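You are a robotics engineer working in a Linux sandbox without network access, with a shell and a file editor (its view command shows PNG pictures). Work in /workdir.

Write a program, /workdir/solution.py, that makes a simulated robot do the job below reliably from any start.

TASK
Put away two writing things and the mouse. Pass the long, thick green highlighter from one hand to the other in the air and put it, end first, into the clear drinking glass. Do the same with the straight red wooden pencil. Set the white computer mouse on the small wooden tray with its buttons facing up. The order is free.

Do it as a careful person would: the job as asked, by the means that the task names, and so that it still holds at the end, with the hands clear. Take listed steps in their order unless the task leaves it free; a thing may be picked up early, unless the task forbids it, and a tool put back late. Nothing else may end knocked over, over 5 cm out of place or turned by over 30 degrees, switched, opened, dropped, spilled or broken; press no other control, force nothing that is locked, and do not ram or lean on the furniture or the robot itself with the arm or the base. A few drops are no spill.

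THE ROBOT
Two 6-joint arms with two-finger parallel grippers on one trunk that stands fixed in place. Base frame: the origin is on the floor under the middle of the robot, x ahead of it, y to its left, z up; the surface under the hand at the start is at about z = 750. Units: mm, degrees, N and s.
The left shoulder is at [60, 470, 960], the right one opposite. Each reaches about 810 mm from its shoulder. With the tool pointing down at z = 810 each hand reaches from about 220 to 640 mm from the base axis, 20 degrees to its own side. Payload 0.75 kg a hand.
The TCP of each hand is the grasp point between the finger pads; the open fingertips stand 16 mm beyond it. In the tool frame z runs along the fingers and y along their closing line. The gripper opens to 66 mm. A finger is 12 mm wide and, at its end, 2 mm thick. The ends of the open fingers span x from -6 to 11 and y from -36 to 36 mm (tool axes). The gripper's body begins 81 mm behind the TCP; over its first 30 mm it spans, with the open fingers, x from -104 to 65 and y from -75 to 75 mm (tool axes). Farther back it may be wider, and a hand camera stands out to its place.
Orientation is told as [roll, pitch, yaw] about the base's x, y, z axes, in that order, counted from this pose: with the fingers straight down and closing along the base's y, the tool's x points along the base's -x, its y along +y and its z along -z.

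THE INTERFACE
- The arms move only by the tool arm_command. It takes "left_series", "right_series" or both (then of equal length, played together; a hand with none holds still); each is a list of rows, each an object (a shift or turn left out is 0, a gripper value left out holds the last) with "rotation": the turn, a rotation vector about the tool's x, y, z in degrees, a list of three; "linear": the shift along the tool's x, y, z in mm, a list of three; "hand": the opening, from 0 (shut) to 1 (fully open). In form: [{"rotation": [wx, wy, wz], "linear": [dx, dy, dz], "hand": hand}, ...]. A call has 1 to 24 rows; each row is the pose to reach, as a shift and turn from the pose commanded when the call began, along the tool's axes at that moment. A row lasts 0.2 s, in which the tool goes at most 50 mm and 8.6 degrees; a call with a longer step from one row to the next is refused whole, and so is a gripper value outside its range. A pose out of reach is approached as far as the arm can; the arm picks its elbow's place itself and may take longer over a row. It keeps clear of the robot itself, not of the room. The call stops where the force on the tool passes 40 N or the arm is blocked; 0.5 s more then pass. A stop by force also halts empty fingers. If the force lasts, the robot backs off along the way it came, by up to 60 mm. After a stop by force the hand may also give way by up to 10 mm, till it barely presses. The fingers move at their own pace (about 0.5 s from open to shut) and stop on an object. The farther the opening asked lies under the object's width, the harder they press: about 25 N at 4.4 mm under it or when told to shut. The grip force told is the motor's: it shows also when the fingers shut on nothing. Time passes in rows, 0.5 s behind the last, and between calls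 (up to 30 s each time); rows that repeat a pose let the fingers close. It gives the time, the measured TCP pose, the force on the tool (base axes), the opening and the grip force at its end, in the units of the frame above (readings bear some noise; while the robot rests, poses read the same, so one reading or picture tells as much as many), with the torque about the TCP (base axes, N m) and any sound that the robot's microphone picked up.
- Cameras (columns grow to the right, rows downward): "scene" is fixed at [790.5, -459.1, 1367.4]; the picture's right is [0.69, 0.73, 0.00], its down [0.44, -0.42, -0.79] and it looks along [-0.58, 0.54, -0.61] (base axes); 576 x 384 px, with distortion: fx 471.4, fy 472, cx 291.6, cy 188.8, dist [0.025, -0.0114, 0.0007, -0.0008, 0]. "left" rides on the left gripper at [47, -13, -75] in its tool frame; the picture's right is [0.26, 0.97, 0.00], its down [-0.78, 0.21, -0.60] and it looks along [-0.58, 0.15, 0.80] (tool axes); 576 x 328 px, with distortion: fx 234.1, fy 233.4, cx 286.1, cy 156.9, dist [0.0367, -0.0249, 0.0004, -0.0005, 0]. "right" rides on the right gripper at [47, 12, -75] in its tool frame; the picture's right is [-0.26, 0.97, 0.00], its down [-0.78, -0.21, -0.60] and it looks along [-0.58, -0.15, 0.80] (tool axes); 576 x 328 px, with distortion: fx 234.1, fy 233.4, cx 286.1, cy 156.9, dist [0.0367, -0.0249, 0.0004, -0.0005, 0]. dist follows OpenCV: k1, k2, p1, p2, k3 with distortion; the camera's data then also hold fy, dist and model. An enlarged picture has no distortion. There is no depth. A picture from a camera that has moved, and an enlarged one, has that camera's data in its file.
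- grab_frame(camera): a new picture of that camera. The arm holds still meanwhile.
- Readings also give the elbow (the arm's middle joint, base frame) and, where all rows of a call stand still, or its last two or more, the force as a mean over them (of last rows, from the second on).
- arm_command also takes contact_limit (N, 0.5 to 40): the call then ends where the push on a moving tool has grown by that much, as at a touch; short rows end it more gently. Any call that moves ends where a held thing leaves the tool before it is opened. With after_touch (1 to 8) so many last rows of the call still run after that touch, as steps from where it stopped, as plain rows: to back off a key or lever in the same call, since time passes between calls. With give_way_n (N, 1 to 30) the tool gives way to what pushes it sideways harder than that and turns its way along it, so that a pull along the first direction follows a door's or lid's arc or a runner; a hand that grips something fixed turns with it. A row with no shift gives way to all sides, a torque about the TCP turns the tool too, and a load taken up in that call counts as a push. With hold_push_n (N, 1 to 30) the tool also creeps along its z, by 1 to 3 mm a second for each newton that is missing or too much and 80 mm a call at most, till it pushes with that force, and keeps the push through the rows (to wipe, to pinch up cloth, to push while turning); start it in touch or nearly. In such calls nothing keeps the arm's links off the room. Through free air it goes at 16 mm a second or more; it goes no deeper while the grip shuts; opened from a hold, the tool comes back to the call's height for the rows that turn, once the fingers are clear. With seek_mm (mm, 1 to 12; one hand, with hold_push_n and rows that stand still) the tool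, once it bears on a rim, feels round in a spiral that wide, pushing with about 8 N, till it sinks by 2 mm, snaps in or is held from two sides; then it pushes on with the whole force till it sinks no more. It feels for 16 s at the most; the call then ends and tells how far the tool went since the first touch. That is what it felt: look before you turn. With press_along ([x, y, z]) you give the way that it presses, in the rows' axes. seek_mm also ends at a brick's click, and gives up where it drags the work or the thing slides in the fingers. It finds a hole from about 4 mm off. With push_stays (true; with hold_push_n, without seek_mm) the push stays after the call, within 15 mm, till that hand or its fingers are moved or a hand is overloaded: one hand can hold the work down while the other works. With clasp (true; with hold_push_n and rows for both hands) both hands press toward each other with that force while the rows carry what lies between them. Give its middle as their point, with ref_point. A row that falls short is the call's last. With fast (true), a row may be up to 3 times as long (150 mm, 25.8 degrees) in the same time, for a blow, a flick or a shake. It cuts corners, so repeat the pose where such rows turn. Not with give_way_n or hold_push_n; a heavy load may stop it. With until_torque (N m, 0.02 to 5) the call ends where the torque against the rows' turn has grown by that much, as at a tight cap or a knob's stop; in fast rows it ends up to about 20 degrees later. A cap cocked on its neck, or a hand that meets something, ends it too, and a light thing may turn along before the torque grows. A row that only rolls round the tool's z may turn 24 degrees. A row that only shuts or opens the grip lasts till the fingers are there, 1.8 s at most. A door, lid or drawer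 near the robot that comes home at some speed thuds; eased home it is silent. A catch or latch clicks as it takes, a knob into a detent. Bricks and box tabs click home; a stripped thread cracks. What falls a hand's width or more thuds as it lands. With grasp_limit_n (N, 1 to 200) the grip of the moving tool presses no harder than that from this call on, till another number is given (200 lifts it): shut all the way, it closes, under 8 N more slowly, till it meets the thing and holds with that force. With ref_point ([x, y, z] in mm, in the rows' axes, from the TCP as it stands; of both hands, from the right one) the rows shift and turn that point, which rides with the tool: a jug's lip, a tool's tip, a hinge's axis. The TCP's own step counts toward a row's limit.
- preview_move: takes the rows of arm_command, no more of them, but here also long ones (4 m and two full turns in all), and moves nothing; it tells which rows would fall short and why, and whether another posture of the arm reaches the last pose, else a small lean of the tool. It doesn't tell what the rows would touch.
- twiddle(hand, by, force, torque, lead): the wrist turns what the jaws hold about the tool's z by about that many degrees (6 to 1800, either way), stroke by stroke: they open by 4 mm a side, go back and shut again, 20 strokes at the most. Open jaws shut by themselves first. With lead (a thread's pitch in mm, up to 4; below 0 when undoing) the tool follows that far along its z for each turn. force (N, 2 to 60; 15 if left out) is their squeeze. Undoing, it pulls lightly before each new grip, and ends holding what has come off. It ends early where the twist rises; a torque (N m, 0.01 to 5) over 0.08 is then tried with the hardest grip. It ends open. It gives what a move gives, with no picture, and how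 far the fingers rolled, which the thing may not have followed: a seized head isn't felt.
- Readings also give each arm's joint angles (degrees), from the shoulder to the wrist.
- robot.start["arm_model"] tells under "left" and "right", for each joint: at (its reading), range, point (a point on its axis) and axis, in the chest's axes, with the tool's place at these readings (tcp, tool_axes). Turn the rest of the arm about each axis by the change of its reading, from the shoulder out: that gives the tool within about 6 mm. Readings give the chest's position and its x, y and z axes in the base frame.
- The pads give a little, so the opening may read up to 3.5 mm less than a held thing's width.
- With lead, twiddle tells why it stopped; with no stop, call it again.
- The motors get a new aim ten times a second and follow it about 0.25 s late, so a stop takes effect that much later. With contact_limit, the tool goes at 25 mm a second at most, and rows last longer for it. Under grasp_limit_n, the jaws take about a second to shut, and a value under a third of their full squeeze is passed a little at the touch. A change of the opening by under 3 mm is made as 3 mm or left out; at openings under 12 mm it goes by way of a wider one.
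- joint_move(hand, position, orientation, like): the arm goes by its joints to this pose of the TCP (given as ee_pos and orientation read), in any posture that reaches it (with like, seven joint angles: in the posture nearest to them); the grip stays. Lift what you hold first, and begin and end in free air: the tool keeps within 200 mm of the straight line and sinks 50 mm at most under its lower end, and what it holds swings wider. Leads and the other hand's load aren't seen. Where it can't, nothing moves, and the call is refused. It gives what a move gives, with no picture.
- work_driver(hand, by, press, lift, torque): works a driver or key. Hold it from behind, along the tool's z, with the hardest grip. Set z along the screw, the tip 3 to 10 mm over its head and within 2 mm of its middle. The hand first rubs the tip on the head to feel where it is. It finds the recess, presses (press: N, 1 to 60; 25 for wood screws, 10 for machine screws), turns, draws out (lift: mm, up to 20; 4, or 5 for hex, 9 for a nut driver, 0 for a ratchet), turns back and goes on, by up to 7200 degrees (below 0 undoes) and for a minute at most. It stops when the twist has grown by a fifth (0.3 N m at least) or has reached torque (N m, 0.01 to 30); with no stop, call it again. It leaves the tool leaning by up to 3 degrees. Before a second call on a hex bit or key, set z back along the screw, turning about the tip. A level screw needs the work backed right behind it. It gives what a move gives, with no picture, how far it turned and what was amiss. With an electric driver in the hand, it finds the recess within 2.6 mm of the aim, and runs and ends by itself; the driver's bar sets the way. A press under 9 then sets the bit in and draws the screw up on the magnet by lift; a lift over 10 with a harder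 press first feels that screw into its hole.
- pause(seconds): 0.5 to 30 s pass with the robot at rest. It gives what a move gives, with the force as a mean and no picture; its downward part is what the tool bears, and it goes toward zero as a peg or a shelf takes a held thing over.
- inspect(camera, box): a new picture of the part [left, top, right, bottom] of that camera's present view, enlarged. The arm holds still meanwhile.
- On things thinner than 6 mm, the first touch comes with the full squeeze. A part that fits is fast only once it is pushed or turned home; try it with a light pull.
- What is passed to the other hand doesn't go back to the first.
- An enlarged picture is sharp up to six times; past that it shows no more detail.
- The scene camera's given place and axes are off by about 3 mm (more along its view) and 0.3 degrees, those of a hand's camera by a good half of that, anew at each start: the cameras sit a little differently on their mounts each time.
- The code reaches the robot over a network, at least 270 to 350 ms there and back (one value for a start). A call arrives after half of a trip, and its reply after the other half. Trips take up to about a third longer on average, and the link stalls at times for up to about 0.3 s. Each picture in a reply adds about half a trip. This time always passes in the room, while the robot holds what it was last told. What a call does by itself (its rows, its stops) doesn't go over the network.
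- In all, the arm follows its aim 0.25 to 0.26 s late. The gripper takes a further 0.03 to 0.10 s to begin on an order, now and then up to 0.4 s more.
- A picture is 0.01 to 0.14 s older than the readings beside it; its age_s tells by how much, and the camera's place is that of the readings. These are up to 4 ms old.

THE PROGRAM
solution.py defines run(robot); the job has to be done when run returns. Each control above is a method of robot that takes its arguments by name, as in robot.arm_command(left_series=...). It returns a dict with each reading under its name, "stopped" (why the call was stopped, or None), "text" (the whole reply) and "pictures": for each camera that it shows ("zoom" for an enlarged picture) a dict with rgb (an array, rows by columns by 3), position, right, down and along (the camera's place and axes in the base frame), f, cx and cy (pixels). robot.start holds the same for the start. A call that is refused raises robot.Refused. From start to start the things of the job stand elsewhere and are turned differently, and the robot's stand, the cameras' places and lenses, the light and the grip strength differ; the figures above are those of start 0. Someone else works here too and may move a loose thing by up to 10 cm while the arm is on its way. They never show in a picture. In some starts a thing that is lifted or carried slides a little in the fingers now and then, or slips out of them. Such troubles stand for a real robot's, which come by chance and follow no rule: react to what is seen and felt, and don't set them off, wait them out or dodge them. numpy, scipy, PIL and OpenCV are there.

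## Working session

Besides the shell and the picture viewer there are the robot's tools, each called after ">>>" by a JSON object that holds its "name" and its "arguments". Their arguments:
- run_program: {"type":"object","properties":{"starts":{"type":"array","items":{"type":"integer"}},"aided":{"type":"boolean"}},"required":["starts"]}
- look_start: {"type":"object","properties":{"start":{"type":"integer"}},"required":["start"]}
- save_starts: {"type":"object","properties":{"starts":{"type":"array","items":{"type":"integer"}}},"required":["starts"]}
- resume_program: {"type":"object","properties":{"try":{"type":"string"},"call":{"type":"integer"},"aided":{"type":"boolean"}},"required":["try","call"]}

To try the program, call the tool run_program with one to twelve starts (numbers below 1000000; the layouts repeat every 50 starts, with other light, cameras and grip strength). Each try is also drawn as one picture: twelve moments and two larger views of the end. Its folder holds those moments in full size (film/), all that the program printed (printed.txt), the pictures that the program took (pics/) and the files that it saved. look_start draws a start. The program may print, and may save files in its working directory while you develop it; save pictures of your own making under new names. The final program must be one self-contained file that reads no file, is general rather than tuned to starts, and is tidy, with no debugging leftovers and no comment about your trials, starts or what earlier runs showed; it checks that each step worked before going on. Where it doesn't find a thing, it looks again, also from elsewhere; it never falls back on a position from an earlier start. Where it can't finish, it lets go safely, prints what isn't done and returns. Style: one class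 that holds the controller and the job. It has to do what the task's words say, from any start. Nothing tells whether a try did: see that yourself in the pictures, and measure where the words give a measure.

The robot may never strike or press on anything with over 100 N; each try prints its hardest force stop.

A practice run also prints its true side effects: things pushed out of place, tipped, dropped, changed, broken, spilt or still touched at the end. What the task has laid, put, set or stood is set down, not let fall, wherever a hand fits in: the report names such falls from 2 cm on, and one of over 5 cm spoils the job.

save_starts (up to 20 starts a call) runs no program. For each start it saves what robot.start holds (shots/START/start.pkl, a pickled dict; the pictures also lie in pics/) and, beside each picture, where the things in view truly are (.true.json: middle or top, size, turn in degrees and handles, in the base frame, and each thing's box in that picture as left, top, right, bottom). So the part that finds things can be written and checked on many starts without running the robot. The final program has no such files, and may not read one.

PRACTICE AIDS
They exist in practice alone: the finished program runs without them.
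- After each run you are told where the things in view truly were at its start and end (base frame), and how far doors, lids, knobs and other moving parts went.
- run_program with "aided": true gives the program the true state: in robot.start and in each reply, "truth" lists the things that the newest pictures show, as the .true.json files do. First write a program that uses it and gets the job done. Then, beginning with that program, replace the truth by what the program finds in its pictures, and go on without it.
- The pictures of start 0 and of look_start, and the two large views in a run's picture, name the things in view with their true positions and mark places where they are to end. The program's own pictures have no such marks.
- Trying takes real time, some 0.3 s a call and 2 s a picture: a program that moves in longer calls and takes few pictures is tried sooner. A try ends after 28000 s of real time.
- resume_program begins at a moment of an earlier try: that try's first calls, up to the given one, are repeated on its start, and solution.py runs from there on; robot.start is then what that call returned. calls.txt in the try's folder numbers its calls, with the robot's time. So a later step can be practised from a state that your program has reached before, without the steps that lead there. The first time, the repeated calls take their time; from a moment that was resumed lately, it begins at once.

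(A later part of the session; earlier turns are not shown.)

>>> {"name": "run_program", "arguments": {"starts": [615,617,618,619,621,623,624,627,628,629,630,631]}}

```text
start 615: the program ran to its end; ended at 491 s after 270 calls; force stops 0; side effects: none; picture: runs/049_start615/film.png
truly, at the start (base frame, mm): highlighter middle [453.0, 250.0, 758.0], turned -4.0 degrees; drinking glass middle [493.0, -58.0, 796.0], turned -58.0 degrees; pencil middle [320.0, 114.0, 754.0], turned -115.0 degrees; computer mouse middle [310.0, -48.0, 761.0], turned 115.0 degrees; wooden tray middle [400.0, -291.0, 756.0], turned -74.0 degrees; main mouse button middle [286.0, -74.0, 761.0], slid to -0.0 (shut 0.0, open 1.0); menu mouse button middle [275.0, -50.0, 761.0], slid to -0.0 (shut 0.0, open 1.0); patch lead plug middle [531.0, 207.0, 755.0], turned -11.0 degrees; cassette middle [565.0, 100.0, 756.0], turned -87.0 degrees; recorder stop key middle [605.0, 226.0, 806.0], slid to -0.0 (shut 0.0, open 3.0); recorder forward key middle [605.0, 253.0, 806.0], slid to -0.0 (shut 0.0, open 3.0); recorder rewind key middle [605.0, 280.0, 806.0], slid to -0.0 (shut 0.0, open 3.0); recorder play key middle [605.0, 307.0, 806.0], slid to -0.0 (shut 0.0, open 3.0); patch lead middle [543.0, 329.0, 753.0]; recorder record key middle [605.0, 334.0, 806.0], slid to -0.0 (shut 0.0, open 3.0); sponge middle [590.0, -300.0, 766.0]
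truly, at the end (base frame, mm): highlighter middle [481.0, -51.0, 819.0], turned 147.0 degrees; drinking glass middle [493.0, -58.0, 796.0], turned -58.0 degrees; pencil middle [482.0, -35.0, 832.0], turned 138.0 degrees; computer mouse middle [400.0, -291.0, 768.0], turned 16.0 degrees; wooden tray middle [401.0, -290.0, 756.0], turned -74.0 degrees; main mouse button middle [378.0, -263.0, 769.0], slid to -0.0 (shut 0.0, open 1.0); menu mouse button middle [404.0, -256.0, 769.0], slid to -0.0 (shut 0.0, open 1.0); patch lead plug middle [547.0, 448.0, 755.0], turned -171.0 degrees; recorder record key middle [605.0, 334.0, 806.0], slid to -0.0 (shut 0.0, open 3.0); patch lead middle [543.0, 329.0, 753.0]; recorder play key middle [605.0, 307.0, 806.0], slid to -0.0 (shut 0.0, open 3.0)
truly, parts that move: main mouse button slides from 0 (shut) to 1 (open) mm: -0 at the start, -0 to -0 on the way, -0 at the end; menu mouse button slides from 0 (shut) to 1 (open) mm: -0 at the start, -0 to -0 on the way, -0 at the end; recorder stop key slides from 0 (shut) to 3 (open) mm: -0 at the start, -0 to -0 on the way, -0 at the end; recorder forward key slides from 0 (shut) to 3 (open) mm: -0 at the start, -0 to -0 on the way, -0 at the end; recorder rewind key slides from 0 (shut) to 3 (open) mm: -0 at the start, -0 to -0 on the way, -0 at the end; recorder play key slides from 0 (shut) to 3 (open) mm: -0 at the start, -0 to -0 on the way, -0 at the end; recorder record key slides from 0 (shut) to 3 (open) mm: -0 at the start, -0 to -0 on the way, -0 at the end; recorder lid turns from 0 (shut) to 95 (open) degrees: -0 at the start, -0 to -0 on the way, -0 at the end
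All three things are put away.

start 617: the program ran to its end; ended at 456 s after 224 calls; force stops 0; side effects: none; picture: runs/049_start617/film.png
truly, at the start (base frame, mm): highlighter middle [402.0, 310.0, 758.0], turned -97.0 degrees; drinking glass middle [475.0, -184.0, 796.0], turned -175.0 degrees; pencil middle [285.0, 257.0, 754.0], turned -84.0 degrees; computer mouse middle [452.0, 49.0, 761.0], turned 101.0 degrees; wooden tray middle [346.0, -72.0, 756.0], turned -175.0 degrees; main mouse button middle [423.0, 29.0, 761.0], slid to -0.0 (shut 0.0, open 1.0); menu mouse button middle [417.0, 56.0, 761.0], slid to -0.0 (shut 0.0, open 1.0)
truly, at the end (base frame, mm): highlighter middle [479.0, -176.0, 816.0], turned -92.0 degrees; drinking glass middle [475.0, -184.0, 796.0], turned -175.0 degrees; pencil middle [470.0, -209.0, 832.0], turned -81.0 degrees; computer mouse middle [346.0, -66.0, 769.0], turned 96.0 degrees; wooden tray middle [346.0, -69.0, 756.0], turned -175.0 degrees; main mouse button middle [314.0, -83.0, 770.0], slid to -0.0 (shut 0.0, open 1.0); sponge middle [590.0, -200.0, 766.0]; menu mouse button middle [312.0, -57.0, 769.0], slid to -0.0 (shut 0.0, open 1.0); notebook cover middle [700.0, -420.0, 762.0], turned to -0.0 degrees (shut 0.0, open 178.0); notebook middle [700.0, -420.0, 755.0], turned 94.0 degrees; recorder record key middle [605.0, 434.0, 806.0], slid to -0.0 (shut 0.0, open 3.0); recorder play key middle [605.0, 407.0, 806.0], slid to -0.0 (shut 0.0, open 3.0); recorder rewind key middle [605.0, 380.0, 806.0], slid to -0.0 (shut 0.0, open 3.0); recorder forward key middle [605.0, 353.0, 806.0], slid to -0.0 (shut 0.0, open 3.0); patch lead plug middle [531.0, 307.0, 755.0],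 turned -11.0 degrees; recorder stop key middle [605.0, 326.0, 806.0], slid to -0.0 (shut 0.0, open 3.0)
truly, parts that move: main mouse button slides from 0 (shut) to 1 (open) mm: -0 at the start, -0 to -0 on the way, -0 at the end; menu mouse button slides from 0 (shut) to 1 (open) mm: -0 at the start, -0 to -0 on the way, -0 at the end; recorder record key slides from 0 (shut) to 3 (open) mm: -0 at the start, -0 to -0 on the way, -0 at the end; recorder play key slides from 0 (shut) to 3 (open) mm: -0 at the start, -0 to -0 on the way, -0 at the end; recorder rewind key slides from 0 (shut) to 3 (open) mm: -0 at the start, -0 to -0 on the way, -0 at the end; recorder forward key slides from 0 (shut) to 3 (open) mm: -0 at the start, -0 to -0 on the way, -0 at the end; recorder stop key slides from 0 (shut) to 3 (open) mm: -0 at the start, -0 to -0 on the way, -0 at the end; recorder lid turns from 0 (shut) to 95 (open) degrees: -0 at the start, -0 to -0 on the way, -0 at the end
All three things are put away.

start 618: the program ran to its end; ended at 452 s after 226 calls; force stops 0; side effects: none; picture: runs/049_start618/film.png
truly, at the start (base frame, mm): highlighter middle [471.0, 235.0, 758.0], turned 74.0 degrees; drinking glass middle [413.0, -153.0, 796.0], turned -5.0 degrees; pencil middle [309.0, 104.0, 754.0], turned -141.0 degrees; computer mouse middle [314.0, -151.0, 761.0], turned 167.0 degrees; wooden tray middle [360.0, -276.0, 756.0], turned -11.0 degrees; main mouse button middle [320.0, -186.0, 761.0], slid to -0.0 (shut 0.0, open 1.0); scroll wheel middle [308.0, -178.0, 763.0], turned to -0.0 degrees (shut 0.0, open 360.0); menu mouse button middle [294.0, -180.0, 761.0], slid to -0.0 (shut 0.0, open 1.0); cassette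 middle [565.0, 150.0, 756.0], turned -87.0 degrees; sponge middle [590.0, -250.0, 766.0]; patch lead plug middle [531.0, 257.0, 755.0], turned -11.0 degrees; recorder stop key middle [605.0, 276.0, 806.0], slid to -0.0 (shut 0.0, open 3.0); recorder forward key middle [605.0, 303.0, 806.0], slid to -0.0 (shut 0.0, open 3.0); recorder rewind key middle [605.0, 330.0, 806.0], slid to -0.0 (shut 0.0, open 3.0); microphone plug middle [676.0, 175.0, 756.0], turned -90.0 degrees; rechargeable battery middle [700.0, 50.0, 757.0], turned -90.0 degrees
truly, at the end (base frame, mm): highlighter middle [416.0, -139.0, 819.0], turned 86.0 degrees; drinking glass middle [413.0, -153.0, 796.0], turned -5.0 degrees; pencil middle [409.0, -177.0, 833.0], turned -78.0 degrees; computer mouse middle [362.0, -276.0, 768.0], turned -101.0 degrees; wooden tray middle [362.0, -275.0, 756.0], turned -11.0 degrees; menu mouse button middle [392.0, -295.0, 769.0], slid to -0.0 (shut 0.0, open 1.0); scroll wheel middle [390.0, -281.0, 771.0], turned to -0.0 degrees (shut 0.0, open 360.0); main mouse button middle [397.0, -269.0, 769.0], slid to -0.0 (shut 0.0, open 1.0); patch lead middle [543.0, 379.0, 753.0]
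truly, parts that move: main mouse button slides from 0 (shut) to 1 (open) mm: -0 at the start, -0 to -0 on the way, -0 at the end; scroll wheel turns from 0 (shut) to 360 (open) degrees: -0 at the start, -0 to -0 on the way, -0 at the end; menu mouse button slides from 0 (shut) to 1 (open) mm: -0 at the start, -0 to -0 on the way, -0 at the end; recorder stop key slides from 0 (shut) to 3 (open) mm: -0 at the start, -0 to -0 on the way, -0 at the end; recorder forward key slides from 0 (shut) to 3 (open) mm: -0 at the start, -0 to -0 on the way, -0 at the end; recorder rewind key slides from 0 (shut) to 3 (open) mm: -0 at the start, -0 to -0 on the way, -0 at the end; recorder play key slides from 0 (shut) to 3 (open) mm: -0 at the start, -0 to -0 on the way, -0 at the end; recorder record key slides from 0 (shut) to 3 (open) mm: -0 at the start, -0 to -0 on the way, -0 at the end
All three things are put away.

start 619: the program ran to its end; ended at 485 s after 237 calls; force stops 0; side effects: none; picture: runs/049_start619/film.png
truly, at the start (base frame, mm): highlighter middle [466.0, 146.0, 758.0], turned -50.0 degrees; drinking glass middle [531.0, -215.0, 796.0], turned -107.0 degrees; pencil middle [382.0, 214.0, 754.0], turned -96.0 degrees; computer mouse middle [397.0, -5.0, 761.0], turned -143.0 degrees; wooden tray middle [381.0, -269.0, 756.0], turned 148.0 degrees; menu mouse button middle [406.0, -39.0, 761.0], slid to -0.0 (shut 0.0, open 1.0); main mouse button middle [427.0, -23.0, 761.0], slid to -0.0 (shut 0.0, open 1.0); patch lead plug middle [581.0, 207.0, 755.0], turned -11.0 degrees; cassette middle [615.0, 100.0, 756.0], turned -87.0 degrees; recorder stop key middle [655.0, 226.0, 806.0], slid to -0.0 (shut 0.0, open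 3.0); recorder forward key middle [655.0, 253.0, 806.0], slid to -0.0 (shut 0.0, open 3.0); recorder rewind key middle [655.0, 280.0, 806.0], slid to -0.0 (shut 0.0, open 3.0); patch lead middle [593.0, 329.0, 753.0]; recorder play key middle [655.0, 307.0, 806.0], slid to -0.0 (shut 0.0, open 3.0); sponge middle [640.0, -300.0, 766.0]; recorder record key middle [655.0, 334.0, 806.0], slid to -0.0 (shut 0.0, open 3.0)
truly, at the end (base frame, mm): highlighter middle [540.0, -228.0, 819.0], turned -56.0 degrees; drinking glass middle [531.0, -215.0, 796.0], turned -107.0 degrees; pencil middle [507.0, -205.0, 832.0], turned -49.0 degrees; computer mouse middle [383.0, -267.0, 767.0], turned -122.0 degrees; wooden tray middle [382.0, -267.0, 756.0], turned 148.0 degrees; main mouse button middle [418.0, -273.0, 770.0], slid to -0.0 (shut 0.0, open 1.0); scroll wheel middle [407.0, -282.0, 772.0], turned to -0.0 degrees (shut 0.0, open 360.0); menu mouse button middle [404.0, -296.0, 770.0], slid to -0.0 (shut 0.0, open 1.0); sponge middle [640.0, -300.0, 766.0]; rechargeable battery middle [750.0, -90.0, 757.0], turned -90.0 degrees; rechargeable battery middle [750.0, -60.0, 757.0], turned -90.0 degrees; rechargeable battery middle [750.0, -30.0, 757.0], turned -90.0 degrees; right spring contact middle [835.0, -174.0, 776.0], slid to -0.0 (shut 0.0, open 3.0); patch lead plug middle [597.0, 448.0, 755.0], turned -171.0 degrees; notebook cover middle [750.0, -520.0, 762.0], turned to -0.0 degrees (shut 0.0, open 178.0)
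truly, parts that move: menu mouse button slides from 0 (shut) to 1 (open) mm: -0 at the start, -0 to -0 on the way, -0 at the end; main mouse button slides from 0 (shut) to 1 (open) mm: -0 at the start, -0 to -0 on the way, -0 at the end; recorder stop key slides from 0 (shut) to 3 (open) mm: -0 at the start, -0 to -0 on the way, -0 at the end; recorder forward key slides from 0 (shut) to 3 (open) mm: -0 at the start, -0 to -0 on the way, -0 at the end; recorder rewind key slides from 0 (shut) to 3 (open) mm: -0 at the start, -0 to -0 on the way, -0 at the end; recorder play key slides from 0 (shut) to 3 (open) mm: -0 at the start, -0 to -0 on the way, -0 at the end; recorder record key slides from 0 (shut) to 3 (open) mm: -0 at the start, -0 to -0 on the way, -0 at the end; scroll wheel turns from 0 (shut) to 360 (open) degrees: -0 at the start, -0 to -0 on the way, -0 at the end
the pencil is not where it was expected
All three things are put away.

start 621: the program ran to its end; ended at 507 s after 247 calls; force stops 0; side effects: none; picture: runs/049_start621/film.png
truly, at the start (base frame, mm): highlighter middle [375.0, 181.0, 758.0], turned 96.0 degrees; drinking glass middle [486.0, 5.0, 796.0], turned -12.0 degrees; pencil middle [316.0, 203.0, 754.0], turned -101.0 degrees; computer mouse middle [291.0, -14.0, 761.0], turned 13.0 degrees; wooden tray middle [460.0, -198.0, 756.0], turned -42.0 degrees; menu mouse button middle [297.0, 21.0, 761.0], slid to -0.0 (shut 0.0, open 1.0); main mouse button middle [271.0, 15.0, 761.0], slid to -0.0 (shut 0.0, open 1.0); cassette middle [565.0, 150.0, 756.0], turned -87.0 degrees; patch lead plug middle [531.0, 257.0, 755.0], turned -11.0 degrees; recorder stop key middle [605.0, 276.0, 806.0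], slid to -0.0 (shut 0.0, open 3.0); sponge middle [590.0, -250.0, 766.0]; recorder forward key middle [605.0, 303.0, 806.0], slid to -0.0 (shut 0.0, open 3.0); recorder rewind key middle [605.0, 330.0, 806.0], slid to -0.0 (shut 0.0, open 3.0); recorder play key middle [605.0, 357.0, 806.0], slid to -0.0 (shut 0.0, open 3.0); patch lead middle [543.0, 379.0, 753.0]; recorder record key middle [605.0, 384.0, 806.0], slid to -0.0 (shut 0.0, open 3.0)
truly, at the end (base frame, mm): highlighter middle [471.0, 4.0, 819.0], turned 0.0 degrees; drinking glass middle [486.0, 5.0, 796.0], turned -12.0 degrees; pencil middle [509.0, -8.0, 833.0], turned -54.0 degrees; computer mouse middle [460.0, -199.0, 768.0], turned 48.0 degrees; wooden tray middle [460.0, -198.0, 756.0], turned -42.0 degrees; main mouse button middle [426.0, -187.0, 769.0], slid to -0.0 (shut 0.0, open 1.0); scroll wheel middle [439.0, -180.0, 771.0], turned to -0.0 degrees (shut 0.0, open 360.0)
truly, parts that move: menu mouse button slides from 0 (shut) to 1 (open) mm: -0 at the start, -0 to -0 on the way, -0 at the end; main mouse button slides from 0 (shut) to 1 (open) mm: -0 at the start, -0 to -0 on the way, -0 at the end; recorder stop key slides from 0 (shut) to 3 (open) mm: -0 at the start, -0 to -0 on the way, -0 at the end; recorder forward key slides from 0 (shut) to 3 (open) mm: -0 at the start, -0 to -0 on the way, -0 at the end; recorder rewind key slides from 0 (shut) to 3 (open) mm: -0 at the start, -0 to -0 on the way, -0 at the end; recorder play key slides from 0 (shut) to 3 (open) mm: -0 at the start, -0 to -0 on the way, -0 at the end; recorder record key slides from 0 (shut) to 3 (open) mm: -0 at the start, -0 to -0 on the way, -0 at the end; scroll wheel turns from 0 (shut) to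 360 (open) degrees: -0 at the start, -0 to -0 on the way, -0 at the end
the pencil is not where it was expected
All three things are put away.

start 623: the program ran to its end; ended at 463 s after 252 calls; force stops 0; side effects: none; picture: runs/049_start623/film.png
truly, at the start (base frame, mm): highlighter middle [487.0, 255.0, 758.0], turned 101.0 degrees; drinking glass middle [568.0, -115.0, 796.0], turned 53.0 degrees; pencil middle [383.0, 251.0, 754.0], turned -122.0 degrees; computer mouse middle [447.0, -18.0, 761.0], turned -25.0 degrees; wooden tray middle [481.0, -256.0, 756.0], turned 27.0 degrees; main mouse button middle [448.0, 17.0, 761.0], slid to -0.0 (shut 0.0, open 1.0); menu mouse button middle [473.0, 6.0, 761.0], slid to -0.0 (shut 0.0, open 1.0); patch lead plug middle [581.0, 257.0, 755.0], turned -11.0 degrees; cassette middle [615.0, 150.0, 756.0], turned -87.0 degrees; recorder stop key middle [655.0, 276.0, 806.0], slid to -0.0 (shut 0.0, open 3.0); recorder forward key middle [655.0, 303.0, 806.0], slid to -0.0 (shut 0.0, open 3.0); recorder rewind key middle [655.0, 330.0, 806.0], slid to -0.0 (shut 0.0, open 3.0)
truly, at the end (base frame, mm): highlighter middle [553.0, -108.0, 819.0], turned -28.0 degrees; drinking glass middle [568.0, -115.0, 796.0], turned 54.0 degrees; pencil middle [579.0, -137.0, 831.0], turned 95.0 degrees; computer mouse middle [484.0, -257.0, 767.0], turned -63.0 degrees; wooden tray middle [483.0, -257.0, 756.0], turned 27.0 degrees; scroll wheel middle [509.0, -244.0, 772.0], turned to -0.0 degrees (shut 0.0, open 360.0); menu mouse button middle [519.0, -254.0, 770.0], slid to -0.0 (shut 0.0, open 1.0); main mouse button middle [507.0, -230.0, 770.0], slid to -0.0 (shut 0.0, open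 1.0)
truly, parts that move: main mouse button slides from 0 (shut) to 1 (open) mm: -0 at the start, -0 to -0 on the way, -0 at the end; menu mouse button slides from 0 (shut) to 1 (open) mm: -0 at the start, -0 to -0 on the way, -0 at the end; recorder stop key slides from 0 (shut) to 3 (open) mm: -0 at the start, -0 to -0 on the way, -0 at the end; recorder forward key slides from 0 (shut) to 3 (open) mm: -0 at the start, -0 to -0 on the way, -0 at the end; recorder rewind key slides from 0 (shut) to 3 (open) mm: -0 at the start, -0 to -0 on the way, -0 at the end; recorder play key slides from 0 (shut) to 3 (open) mm: -0 at the start, -0 to -0 on the way, -0 at the end; recorder record key slides from 0 (shut) to 3 (open) mm: -0 at the start, -0 to -0 on the way, -0 at the end; recorder lid turns from 0 (shut) to 95 (open) degrees: -0 at the start, -0 to -0 on the way, -0 at the end
All three things are put away.

start 624: the program ran to its end; ended at 481 s after 227 calls; force stops 0; side effects: none; picture: runs/049_start624/film.png
truly, at the start (base frame, mm): highlighter middle [378.0, 132.0, 758.0], turned -99.0 degrees; drinking glass middle [451.0, -45.0, 796.0], turned 93.0 degrees; pencil middle [249.0, 202.0, 754.0], turned -135.0 degrees; computer mouse middle [266.0, -76.0, 761.0], turned -171.0 degrees; wooden tray middle [263.0, -221.0, 756.0], turned -28.0 degrees; scroll wheel middle [271.0, -104.0, 763.0], turned to -0.0 degrees (shut 0.0, open 360.0); patch lead plug middle [481.0, 207.0, 755.0], turned -11.0 degrees; menu mouse button middle [258.0, -110.0, 761.0], slid to -0.0 (shut 0.0, open 1.0); main mouse button middle [285.0, -106.0, 761.0], slid to -0.0 (shut 0.0, open 1.0); recorder stop key middle [555.0, 226.0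, 806.0], slid to -0.0 (shut 0.0, open 3.0); cassette middle [515.0, 100.0, 756.0], turned -87.0 degrees; recorder forward key middle [555.0, 253.0, 806.0], slid to -0.0 (shut 0.0, open 3.0); recorder rewind key middle [555.0, 280.0, 806.0], slid to -0.0 (shut 0.0, open 3.0); recorder play key middle [555.0, 307.0, 806.0], slid to -0.0 (shut 0.0, open 3.0); recorder record key middle [555.0, 334.0, 806.0], slid to -0.0 (shut 0.0, open 3.0); patch lead middle [493.0, 329.0, 753.0]
truly, at the end (base frame, mm): highlighter middle [458.0, -59.0, 820.0], turned -60.0 degrees; drinking glass middle [451.0, -45.0, 796.0], turned 93.0 degrees; pencil middle [428.0, -35.0, 832.0], turned 174.0 degrees; computer mouse middle [264.0, -219.0, 768.0], turned -118.0 degrees; wooden tray middle [263.0, -219.0, 756.0], turned -28.0 degrees; patch lead plug middle [497.0, 448.0, 755.0], turned -171.0 degrees; menu mouse button middle [287.0, -246.0, 770.0], slid to -0.0 (shut 0.0, open 1.0); usb stick middle [521.0, 533.0, 754.0], turned -70.0 degrees; recorder record key middle [555.0, 334.0, 806.0], slid to -0.0 (shut 0.0, open 3.0); main mouse button middle [300.0, -222.0, 769.0], slid to -0.0 (shut 0.0, open 1.0); patch lead middle [493.0, 329.0, 753.0]; recorder play key middle [555.0, 307.0, 806.0], slid to -0.0 (shut 0.0, open 3.0); recorder rewind key middle [555.0, 280.0, 806.0], slid to -0.0 (shut 0.0, open 3.0); sponge middle [540.0, -300.0, 766.0]; recorder forward key middle [555.0, 253.0, 806.0], slid to -0.0 (shut 0.0, open 3.0); recorder stop key middle [555.0, 226.0, 806.0], slid to -0.0 (shut 0.0, open 3.0)
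truly, parts that move: scroll wheel turns from 0 (shut) to 360 (open) degrees: -0 at the start, -0 to -0 on the way, -0 at the end; menu mouse button slides from 0 (shut) to 1 (open) mm: -0 at the start, -0 to -0 on the way, -0 at the end; main mouse button slides from 0 (shut) to 1 (open) mm: -0 at the start, -0 to -0 on the way, -0 at the end; recorder stop key slides from 0 (shut) to 3 (open) mm: -0 at the start, -0 to -0 on the way, -0 at the end; recorder forward key slides from 0 (shut) to 3 (open) mm: -0 at the start, -0 to -0 on the way, -0 at the end; recorder rewind key slides from 0 (shut) to 3 (open) mm: -0 at the start, -0 to -0 on the way, -0 at the end; recorder play key slides from 0 (shut) to 3 (open) mm: -0 at the start, -0 to -0 on the way, -0 at the end; recorder record key slides from 0 (shut) to 3 (open) mm: -0 at the start, -0 to -0 on the way, -0 at the end
All three things are put away.

start 627: the program ran to its end; ended at 572 s after 293 calls; force stops 0; side effects: none; picture: runs/049_start627/film.png
truly, at the start (base frame, mm): highlighter middle [487.0, 197.0, 758.0], turned -87.0 degrees; drinking glass middle [526.0, -110.0, 796.0], turned -1.0 degrees; pencil middle [377.0, 292.0, 754.0], turned 40.0 degrees; computer mouse middle [377.0, 78.0, 761.0], turned -107.0 degrees; wooden tray middle [373.0, -119.0, 756.0], turned -131.0 degrees; main mouse button middle [412.0, 81.0, 761.0], slid to -0.0 (shut 0.0, open 1.0); menu mouse button middle [404.0, 55.0, 761.0], slid to -0.0 (shut 0.0, open 1.0)
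truly, at the end (base frame, mm): highlighter middle [512.0, -102.0, 820.0], turned 156.0 degrees; drinking glass middle [526.0, -110.0, 796.0], turned -1.0 degrees; pencil middle [501.0, -110.0, 832.0], turned -25.0 degrees; computer mouse middle [375.0, -122.0, 768.0], turned -41.0 degrees; wooden tray middle [374.0, -122.0, 756.0], turned -131.0 degrees; patch lead middle [593.0, 429.0, 753.0]; patch lead plug middle [597.0, 548.0, 755.0], turned -171.0 degrees
truly, parts that move: main mouse button slides from 0 (shut) to 1 (open) mm: -0 at the start, -0 to -0 on the way, -0 at the end; menu mouse button slides from 0 (shut) to 1 (open) mm: -0 at the start, -0 to -0 on the way, -0 at the end; recorder record key slides from 0 (shut) to 3 (open) mm: -0 at the start, -0 to -0 on the way, -0 at the end; scroll wheel turns from 0 (shut) to 360 (open) degrees: -0 at the start, -0 to -0 on the way, 0 at the end; recorder stop key slides from 0 (shut) to 3 (open) mm: -0 at the start, -0 to -0 on the way, -0 at the end; recorder forward key slides from 0 (shut) to 3 (open) mm: -0 at the start, -0 to -0 on the way, -0 at the end; recorder rewind key slides from 0 (shut) to 3 (open) mm: -0 at the start, -0 to -0 on the way, -0 at the end; recorder play key slides from 0 (shut) to 3 (open) mm: -0 at the start, -0 to -0 on the way, -0 at the end
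the mouse has left the right hand
All three things are put away.

start 628: the program ran to its end; ended at 439 s after 218 calls; force stops 0; side effects: none; picture: runs/049_start628/film.png
truly, at the start (base frame, mm): highlighter middle [435.0, 89.0, 758.0], turned -124.0 degrees; drinking glass middle [486.0, -246.0, 796.0], turned 92.0 degrees; pencil middle [300.0, 252.0, 754.0], turned -52.0 degrees; computer mouse middle [351.0, -67.0, 761.0], turned -28.0 degrees; wooden tray middle [308.0, -215.0, 756.0], turned 29.0 degrees; main mouse button middle [354.0, -32.0, 761.0], slid to -0.0 (shut 0.0, open 1.0); sponge middle [590.0, -250.0, 766.0]; scroll wheel middle [364.0, -42.0, 763.0], turned to -0.0 degrees (shut 0.0, open 360.0); menu mouse button middle [378.0, -44.0, 761.0], slid to -0.0 (shut 0.0, open 1.0); cassette middle [565.0, 150.0, 756.0], turned -87.0 degrees; patch lead plug middle [531.0, 257.0, 755.0], turned -11.0 degrees; recorder stop key middle [605.0, 276.0, 806.0], slid to -0.0 (shut 0.0, open 3.0); recorder forward key middle [605.0, 303.0, 806.0], slid to -0.0 (shut 0.0, open 3.0); notebook cover middle [700.0, -470.0, 762.0], turned to -0.0 degrees (shut 0.0, open 178.0); notebook middle [700.0, -470.0, 755.0], turned 94.0 degrees; recorder rewind key middle [605.0, 330.0, 806.0], slid to -0.0 (shut 0.0, open 3.0)
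truly, at the end (base frame, mm): highlighter middle [498.0, -255.0, 819.0], turned -31.0 degrees; drinking glass middle [486.0, -246.0, 796.0], turned 92.0 degrees; pencil middle [467.0, -229.0, 833.0], turned 113.0 degrees; computer mouse middle [309.0, -214.0, 768.0], turned -60.0 degrees; wooden tray middle [309.0, -214.0, 756.0], turned 29.0 degrees; menu mouse button middle [344.0, -209.0, 770.0], slid to -0.0 (shut 0.0, open 1.0); scroll wheel middle [333.0, -200.0, 772.0], turned to -0.0 degrees (shut 0.0, open 360.0); patch lead middle [543.0, 379.0, 753.0]; main mouse button middle [331.0, -186.0, 769.0], slid to -0.0 (shut 0.0, open 1.0); recorder rewind key middle [605.0, 330.0, 806.0], slid to -0.0 (shut 0.0, open 3.0); recorder forward key middle [605.0, 303.0, 806.0], slid to -0.0 (shut 0.0, open 3.0)
truly, parts that move: main mouse button slides from 0 (shut) to 1 (open) mm: -0 at the start, -0 to -0 on the way, -0 at the end; scroll wheel turns from 0 (shut) to 360 (open) degrees: -0 at the start, -0 to -0 on the way, -0 at the end; menu mouse button slides from 0 (shut) to 1 (open) mm: -0 at the start, -0 to -0 on the way, -0 at the end; recorder stop key slides from 0 (shut) to 3 (open) mm: -0 at the start, -0 to -0 on the way, -0 at the end; recorder forward key slides from 0 (shut) to 3 (open) mm: -0 at the start, -0 to -0 on the way, -0 at the end; notebook cover turns from 0 (shut) to 178 (open) degrees: -0 at the start, -0 to -0 on the way, -0 at the end; recorder rewind key slides from 0 (shut) to 3 (open) mm: -0 at the start, -0 to -0 on the way, -0 at the end; recorder play key slides from 0 (shut) to 3 (open) mm: -0 at the start, -0 to -0 on the way, -0 at the end
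All three things are put away.

start 629: the program ran to its end; ended at 488 s after 249 calls; force stops 0; side effects: none; picture: runs/049_start629/film.png
truly, at the start (base frame, mm): highlighter middle [535.0, 99.0, 758.0], turned -15.0 degrees; drinking glass middle [510.0, 6.0, 796.0], turned -63.0 degrees; pencil middle [401.0, 178.0, 754.0], turned -130.0 degrees; computer mouse middle [356.0, 29.0, 761.0], turned 73.0 degrees; wooden tray middle [438.0, -207.0, 756.0], turned -102.0 degrees; menu mouse button middle [329.0, 51.0, 761.0], slid to -0.0 (shut 0.0, open 1.0); scroll wheel middle [329.0, 37.0, 763.0], turned to -0.0 degrees (shut 0.0, open 360.0); main mouse button middle [321.0, 26.0, 761.0], slid to -0.0 (shut 0.0, open 1.0); cassette middle [615.0, 200.0, 756.0], turned -87.0 degrees; patch lead plug middle [581.0, 307.0, 755.0], turned -11.0 degrees; recorder stop key middle [655.0, 326.0, 806.0], slid to -0.0 (shut 0.0, open 3.0)
truly, at the end (base frame, mm): highlighter middle [496.0, 11.0, 819.0], turned 177.0 degrees; drinking glass middle [510.0, 6.0, 796.0], turned -63.0 degrees; pencil middle [489.0, -8.0, 832.0], turned -166.0 degrees; computer mouse middle [438.0, -208.0, 769.0], turned -12.0 degrees; wooden tray middle [438.0, -207.0, 756.0], turned -103.0 degrees
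truly, parts that move: menu mouse button slides from 0 (shut) to 1 (open) mm: -0 at the start, -0 to -0 on the way, -0 at the end; scroll wheel turns from 0 (shut) to 360 (open) degrees: -0 at the start, -0 to -0 on the way, -0 at the end; main mouse button slides from 0 (shut) to 1 (open) mm: -0 at the start, -0 to -0 on the way, -0 at the end; recorder stop key slides from 0 (shut) to 3 (open) mm: -0 at the start, -0 to -0 on the way, -0 at the end; recorder forward key slides from 0 (shut) to 3 (open) mm: -0 at the start, -0 to -0 on the way, -0 at the end; recorder rewind key slides from 0 (shut) to 3 (open) mm: -0 at the start, -0 to -0 on the way, -0 at the end; recorder play key slides from 0 (shut) to 3 (open) mm: -0 at the start, -0 to -0 on the way, -0 at the end; recorder lid turns from 0 (shut) to 95 (open) degrees: -0 at the start, -0 to -0 on the way, -0 at the end
the highlighter is not where it was expected
All three things are put away.

start 630: the program ran to its end; ended at 445 s after 229 calls; force stops 0; side effects: none; picture: runs/049_start630/film.png
truly, at the start (base frame, mm): highlighter middle [366.0, 107.0, 758.0], turned 47.0 degrees; drinking glass middle [453.0, -80.0, 796.0], turned 103.0 degrees; pencil middle [338.0, 238.0, 754.0], turned -1.0 degrees; computer mouse middle [308.0, -62.0, 761.0], turned 132.0 degrees; wooden tray middle [375.0, -264.0, 756.0], turned 27.0 degrees; main mouse button middle [293.0, -94.0, 761.0], slid to -0.0 (shut 0.0, open 1.0); menu mouse button middle [275.0, -74.0, 761.0], slid to -0.0 (shut 0.0, open 1.0); sponge middle [590.0, -250.0, 766.0]; cassette middle [565.0, 150.0, 756.0], turned -87.0 degrees; patch lead plug middle [531.0, 257.0, 755.0], turned -11.0 degrees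; recorder stop key middle [605.0, 276.0, 806.0], slid to -0.0 (shut 0.0, open 3.0); recorder forward key middle [605.0, 303.0, 806.0], slid to -0.0 (shut 0.0, open 3.0); recorder rewind key middle [605.0, 330.0, 806.0], slid to -0.0 (shut 0.0, open 3.0); recorder play key middle [605.0, 357.0, 806.0], slid to -0.0 (shut 0.0, open 3.0)
truly, at the end (base frame, mm): highlighter middle [455.0, -65.0, 819.0], turned 87.0 degrees; drinking glass middle [453.0, -80.0, 796.0], turned 103.0 degrees; pencil middle [448.0, -105.0, 833.0], turned -80.0 degrees; computer mouse middle [376.0, -265.0, 768.0], turned 117.0 degrees; wooden tray middle [376.0, -265.0, 756.0], turned 27.0 degrees; menu mouse button middle [341.0, -268.0, 768.0], slid to -0.0 (shut 0.0, open 1.0); main mouse button middle [353.0, -292.0, 769.0], slid to -0.0 (shut 0.0, open 1.0); sponge middle [590.0, -250.0, 766.0]; rechargeable battery middle [700.0, -40.0, 757.0], turned -90.0 degrees; rechargeable battery middle [700.0, -10.0, 757.0], turned -90.0 degrees; cassette middle [565.0, 150.0, 756.0], turned -87.0 degrees; rechargeable battery middle [700.0, 20.0, 757.0], turned -90.0 degrees; patch lead plug middle [547.0, 498.0, 755.0], turned -171.0 degrees; patch lead middle [543.0, 379.0, 753.0]; recorder record key middle [605.0, 384.0, 806.0], slid to -0.0 (shut 0.0, open 3.0); rechargeable battery middle [700.0, 50.0, 757.0], turned -90.0 degrees
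truly, parts that move: main mouse button slides from 0 (shut) to 1 (open) mm: -0 at the start, -0 to -0 on the way, -0 at the end; menu mouse button slides from 0 (shut) to 1 (open) mm: -0 at the start, -0 to -0 on the way, -0 at the end; recorder stop key slides from 0 (shut) to 3 (open) mm: -0 at the start, -0 to -0 on the way, -0 at the end; recorder forward key slides from 0 (shut) to 3 (open) mm: -0 at the start, -0 to -0 on the way, -0 at the end; recorder rewind key slides from 0 (shut) to 3 (open) mm: -0 at the start, -0 to -0 on the way, -0 at the end; recorder play key slides from 0 (shut) to 3 (open) mm: -0 at the start, -0 to -0 on the way, -0 at the end; recorder record key slides from 0 (shut) to 3 (open) mm: -0 at the start, -0 to -0 on the way, -0 at the end; scroll wheel turns from 0 (shut) to 360 (open) degrees: -0 at the start, -0 to -0 on the way, -0 at the end
All three things are put away.

start 631: the program ran to its end; ended at 496 s after 246 calls; force stops 0; side effects: none; picture: runs/049_start631/film.png
truly, at the start (base frame, mm): highlighter middle [492.0, 99.0, 758.0], turned 42.0 degrees; drinking glass middle [526.0, -39.0, 796.0], turned -97.0 degrees; pencil middle [353.0, 233.0, 754.0], turned -117.0 degrees; computer mouse middle [425.0, -114.0, 761.0], turned -172.0 degrees; wooden tray middle [380.0, -246.0, 756.0], turned 23.0 degrees; menu mouse button middle [416.0, -148.0, 761.0], slid to -0.0 (shut 0.0, open 1.0); main mouse button middle [443.0, -145.0, 761.0], slid to -0.0 (shut 0.0, open 1.0); sponge middle [640.0, -250.0, 766.0]
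truly, at the end (base frame, mm): highlighter middle [528.0, -54.0, 819.0], turned -93.0 degrees; drinking glass middle [526.0, -39.0, 796.0], turned -97.0 degrees; pencil middle [515.0, -60.0, 831.0], turned 79.0 degrees; computer mouse middle [379.0, -245.0, 769.0], turned -67.0 degrees; wooden tray middle [380.0, -245.0, 756.0], turned 23.0 degrees; menu mouse button middle [415.0, -245.0, 769.0], slid to -0.0 (shut 0.0, open 1.0); main mouse button middle [405.0, -220.0, 769.0], slid to -0.0 (shut 0.0, open 1.0)
truly, parts that move: menu mouse button slides from 0 (shut) to 1 (open) mm: -0 at the start, -0 to -0 on the way, -0 at the end; main mouse button slides from 0 (shut) to 1 (open) mm: -0 at the start, -0 to -0 on the way, -0 at the end; scroll wheel turns from 0 (shut) to 360 (open) degrees: -0 at the start, -0 to -0 on the way, -0 at the end; recorder stop key slides from 0 (shut) to 3 (open) mm: -0 at the start, -0 to -0 on the way, -0 at the end; recorder forward key slides from 0 (shut) to 3 (open) mm: -0 at the start, -0 to -0 on the way, -0 at the end; recorder rewind key slides from 0 (shut) to 3 (open) mm: -0 at the start, -0 to -0 on the way, -0 at the end; recorder play key slides from 0 (shut) to 3 (open) mm: -0 at the start, -0 to -0 on the way, -0 at the end; recorder record key slides from 0 (shut) to 3 (open) mm: -0 at the start, -0 to -0 on the way, -0 at the end
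the highlighter is not where it was expected
All three things are put away.
```

```bash
cd /workdir && python3 dev/s.py 49 | tail -60 && wc -l solution.py src/*.py && cat build.sh
```

```text
== 049_start615
[194 342s] slide right [478.9 -77.9 912.8] miss [2.2 0.3 4.2] [ 0.4  0.  -0.1] q [ 32  41  60  33  71 -93] w 30.8 F [4.3, 3.2, -7.2] cpu 0.0
== 049_start617
[218 443s]   adopt highlighter scene False HOME [ 489.4 -183.6  818.6] sup 0.00
[219 443s]   adopt highlighter scene False HOME [ 489.4 -183.5  818.6] sup 0.00
== 049_start618
[122 244s] slide left [334.8  44.1 963.6] miss [-2.2  2.4 -4.4] [0.6 0.5 0.4] q [ 72  22  91 -49  62   0] w 44.7 F [2.5, -6.7, -5.7] cpu 0.0
[206 410s] slid penc [-0.1  0.3  3.1] 2 deg
== 049_start619
[154 312s]   !! verify [] the pencil is not where it was expected
[161 322s]   adopt pencil scene True  [326. 202. 754.] sup 0.89 (array([328. , 205.6, 754. ]), [-0.16, -0.99, -0.0])
[231 471s]   adopt highlighter scene False HOME [ 540.3 -219.5  818.8] sup 0.00
[232 471s]   adopt highlighter scene False HOME [ 540.3 -219.5  818.8] sup 0.00
== 049_start621
[99 210s] slide left [375.8 201.5 763.5] miss [-0.3  0.4  4.3] [ 0.  -0.   0.1] q [ 40  32 105  -1  45 -45] w 30.0 F [0.6, -1.5, 18.7] cpu 0.0
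[172 355s]   !! verify [] the pencil is not where it was expected
[179 366s]   adopt pencil scene True  [300. 138. 754.] sup 1.00 (array([301.6, 145.9, 754. ]), [-0.19, -0.98, -0.0])
== 049_start623
== 049_start624
[205 433s] slid penc [ 3.1  0.1 -0.6] -0 deg
== 049_start627
[72 155s] DONE set_aside ['mouse'] cpu 1
[91 191s] STOP stopped in row 8 (right hand): the held thing left the tool; the commanded pose is now the measured one
[91 191s]   !! send ['right'] the mouse has left the right hand
[93 196s] slide right [369.9  -1.9 859.9] miss [ 1.1  3.9 14.8] [-1.6  0.2 -0. ] q [56 48 51  2 79 88] w 12.0 F [-0.2, 0.5, -8.5] cpu 0.0
[285 550s]   adopt pencil left False HOME [ 550.6 -111.4  835.2] sup 0.00
== 049_start628
== 049_start629
[90 190s]   !! verify [] the highlighter is not where it was expected
[97 199s]   adopt highlighter scene True  [600.   64.  758.5] sup 0.99 (array([597.6,  65.3, 758.5]), [0.96, -0.27, -0.0])
== 049_start630
[132 256s] slid high [-1.5 -0.1  2.2] 4 deg
[225 432s]   adopt pencil scene False HOME [478.3 -84.9 835.2] sup 0.00
[226 432s]   adopt pencil scene False HOME [478.3 -84.8 835.2] sup 0.00
== 049_start631
[87 185s]   !! verify [] the highlighter is not where it was expected
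[94 198s]   adopt highlighter scene True  [488.   18.  758.5] sup 0.99 (array([487.2,  17.8, 758.5]), [0.83, 0.55, -0.0])
[119 248s] slid high [ 0.  -0.1  2.8] -4 deg
  1789 solution.py
   111 src/a_geometry.py
   150 src/b_shapes.py
   173 src/c_pictures.py
   284 src/d_body.py
   305 src/e_moving.py
   197 src/f_seeing.py
   499 src/g_job.py
  3508 total
#!/bin/bash
cd /workdir; cat src/[a-g]_*.py > solution.py; [ "$1" = final ] || cat dev/tail.py >> solution.py; python3 -m py_compile solution.py
```

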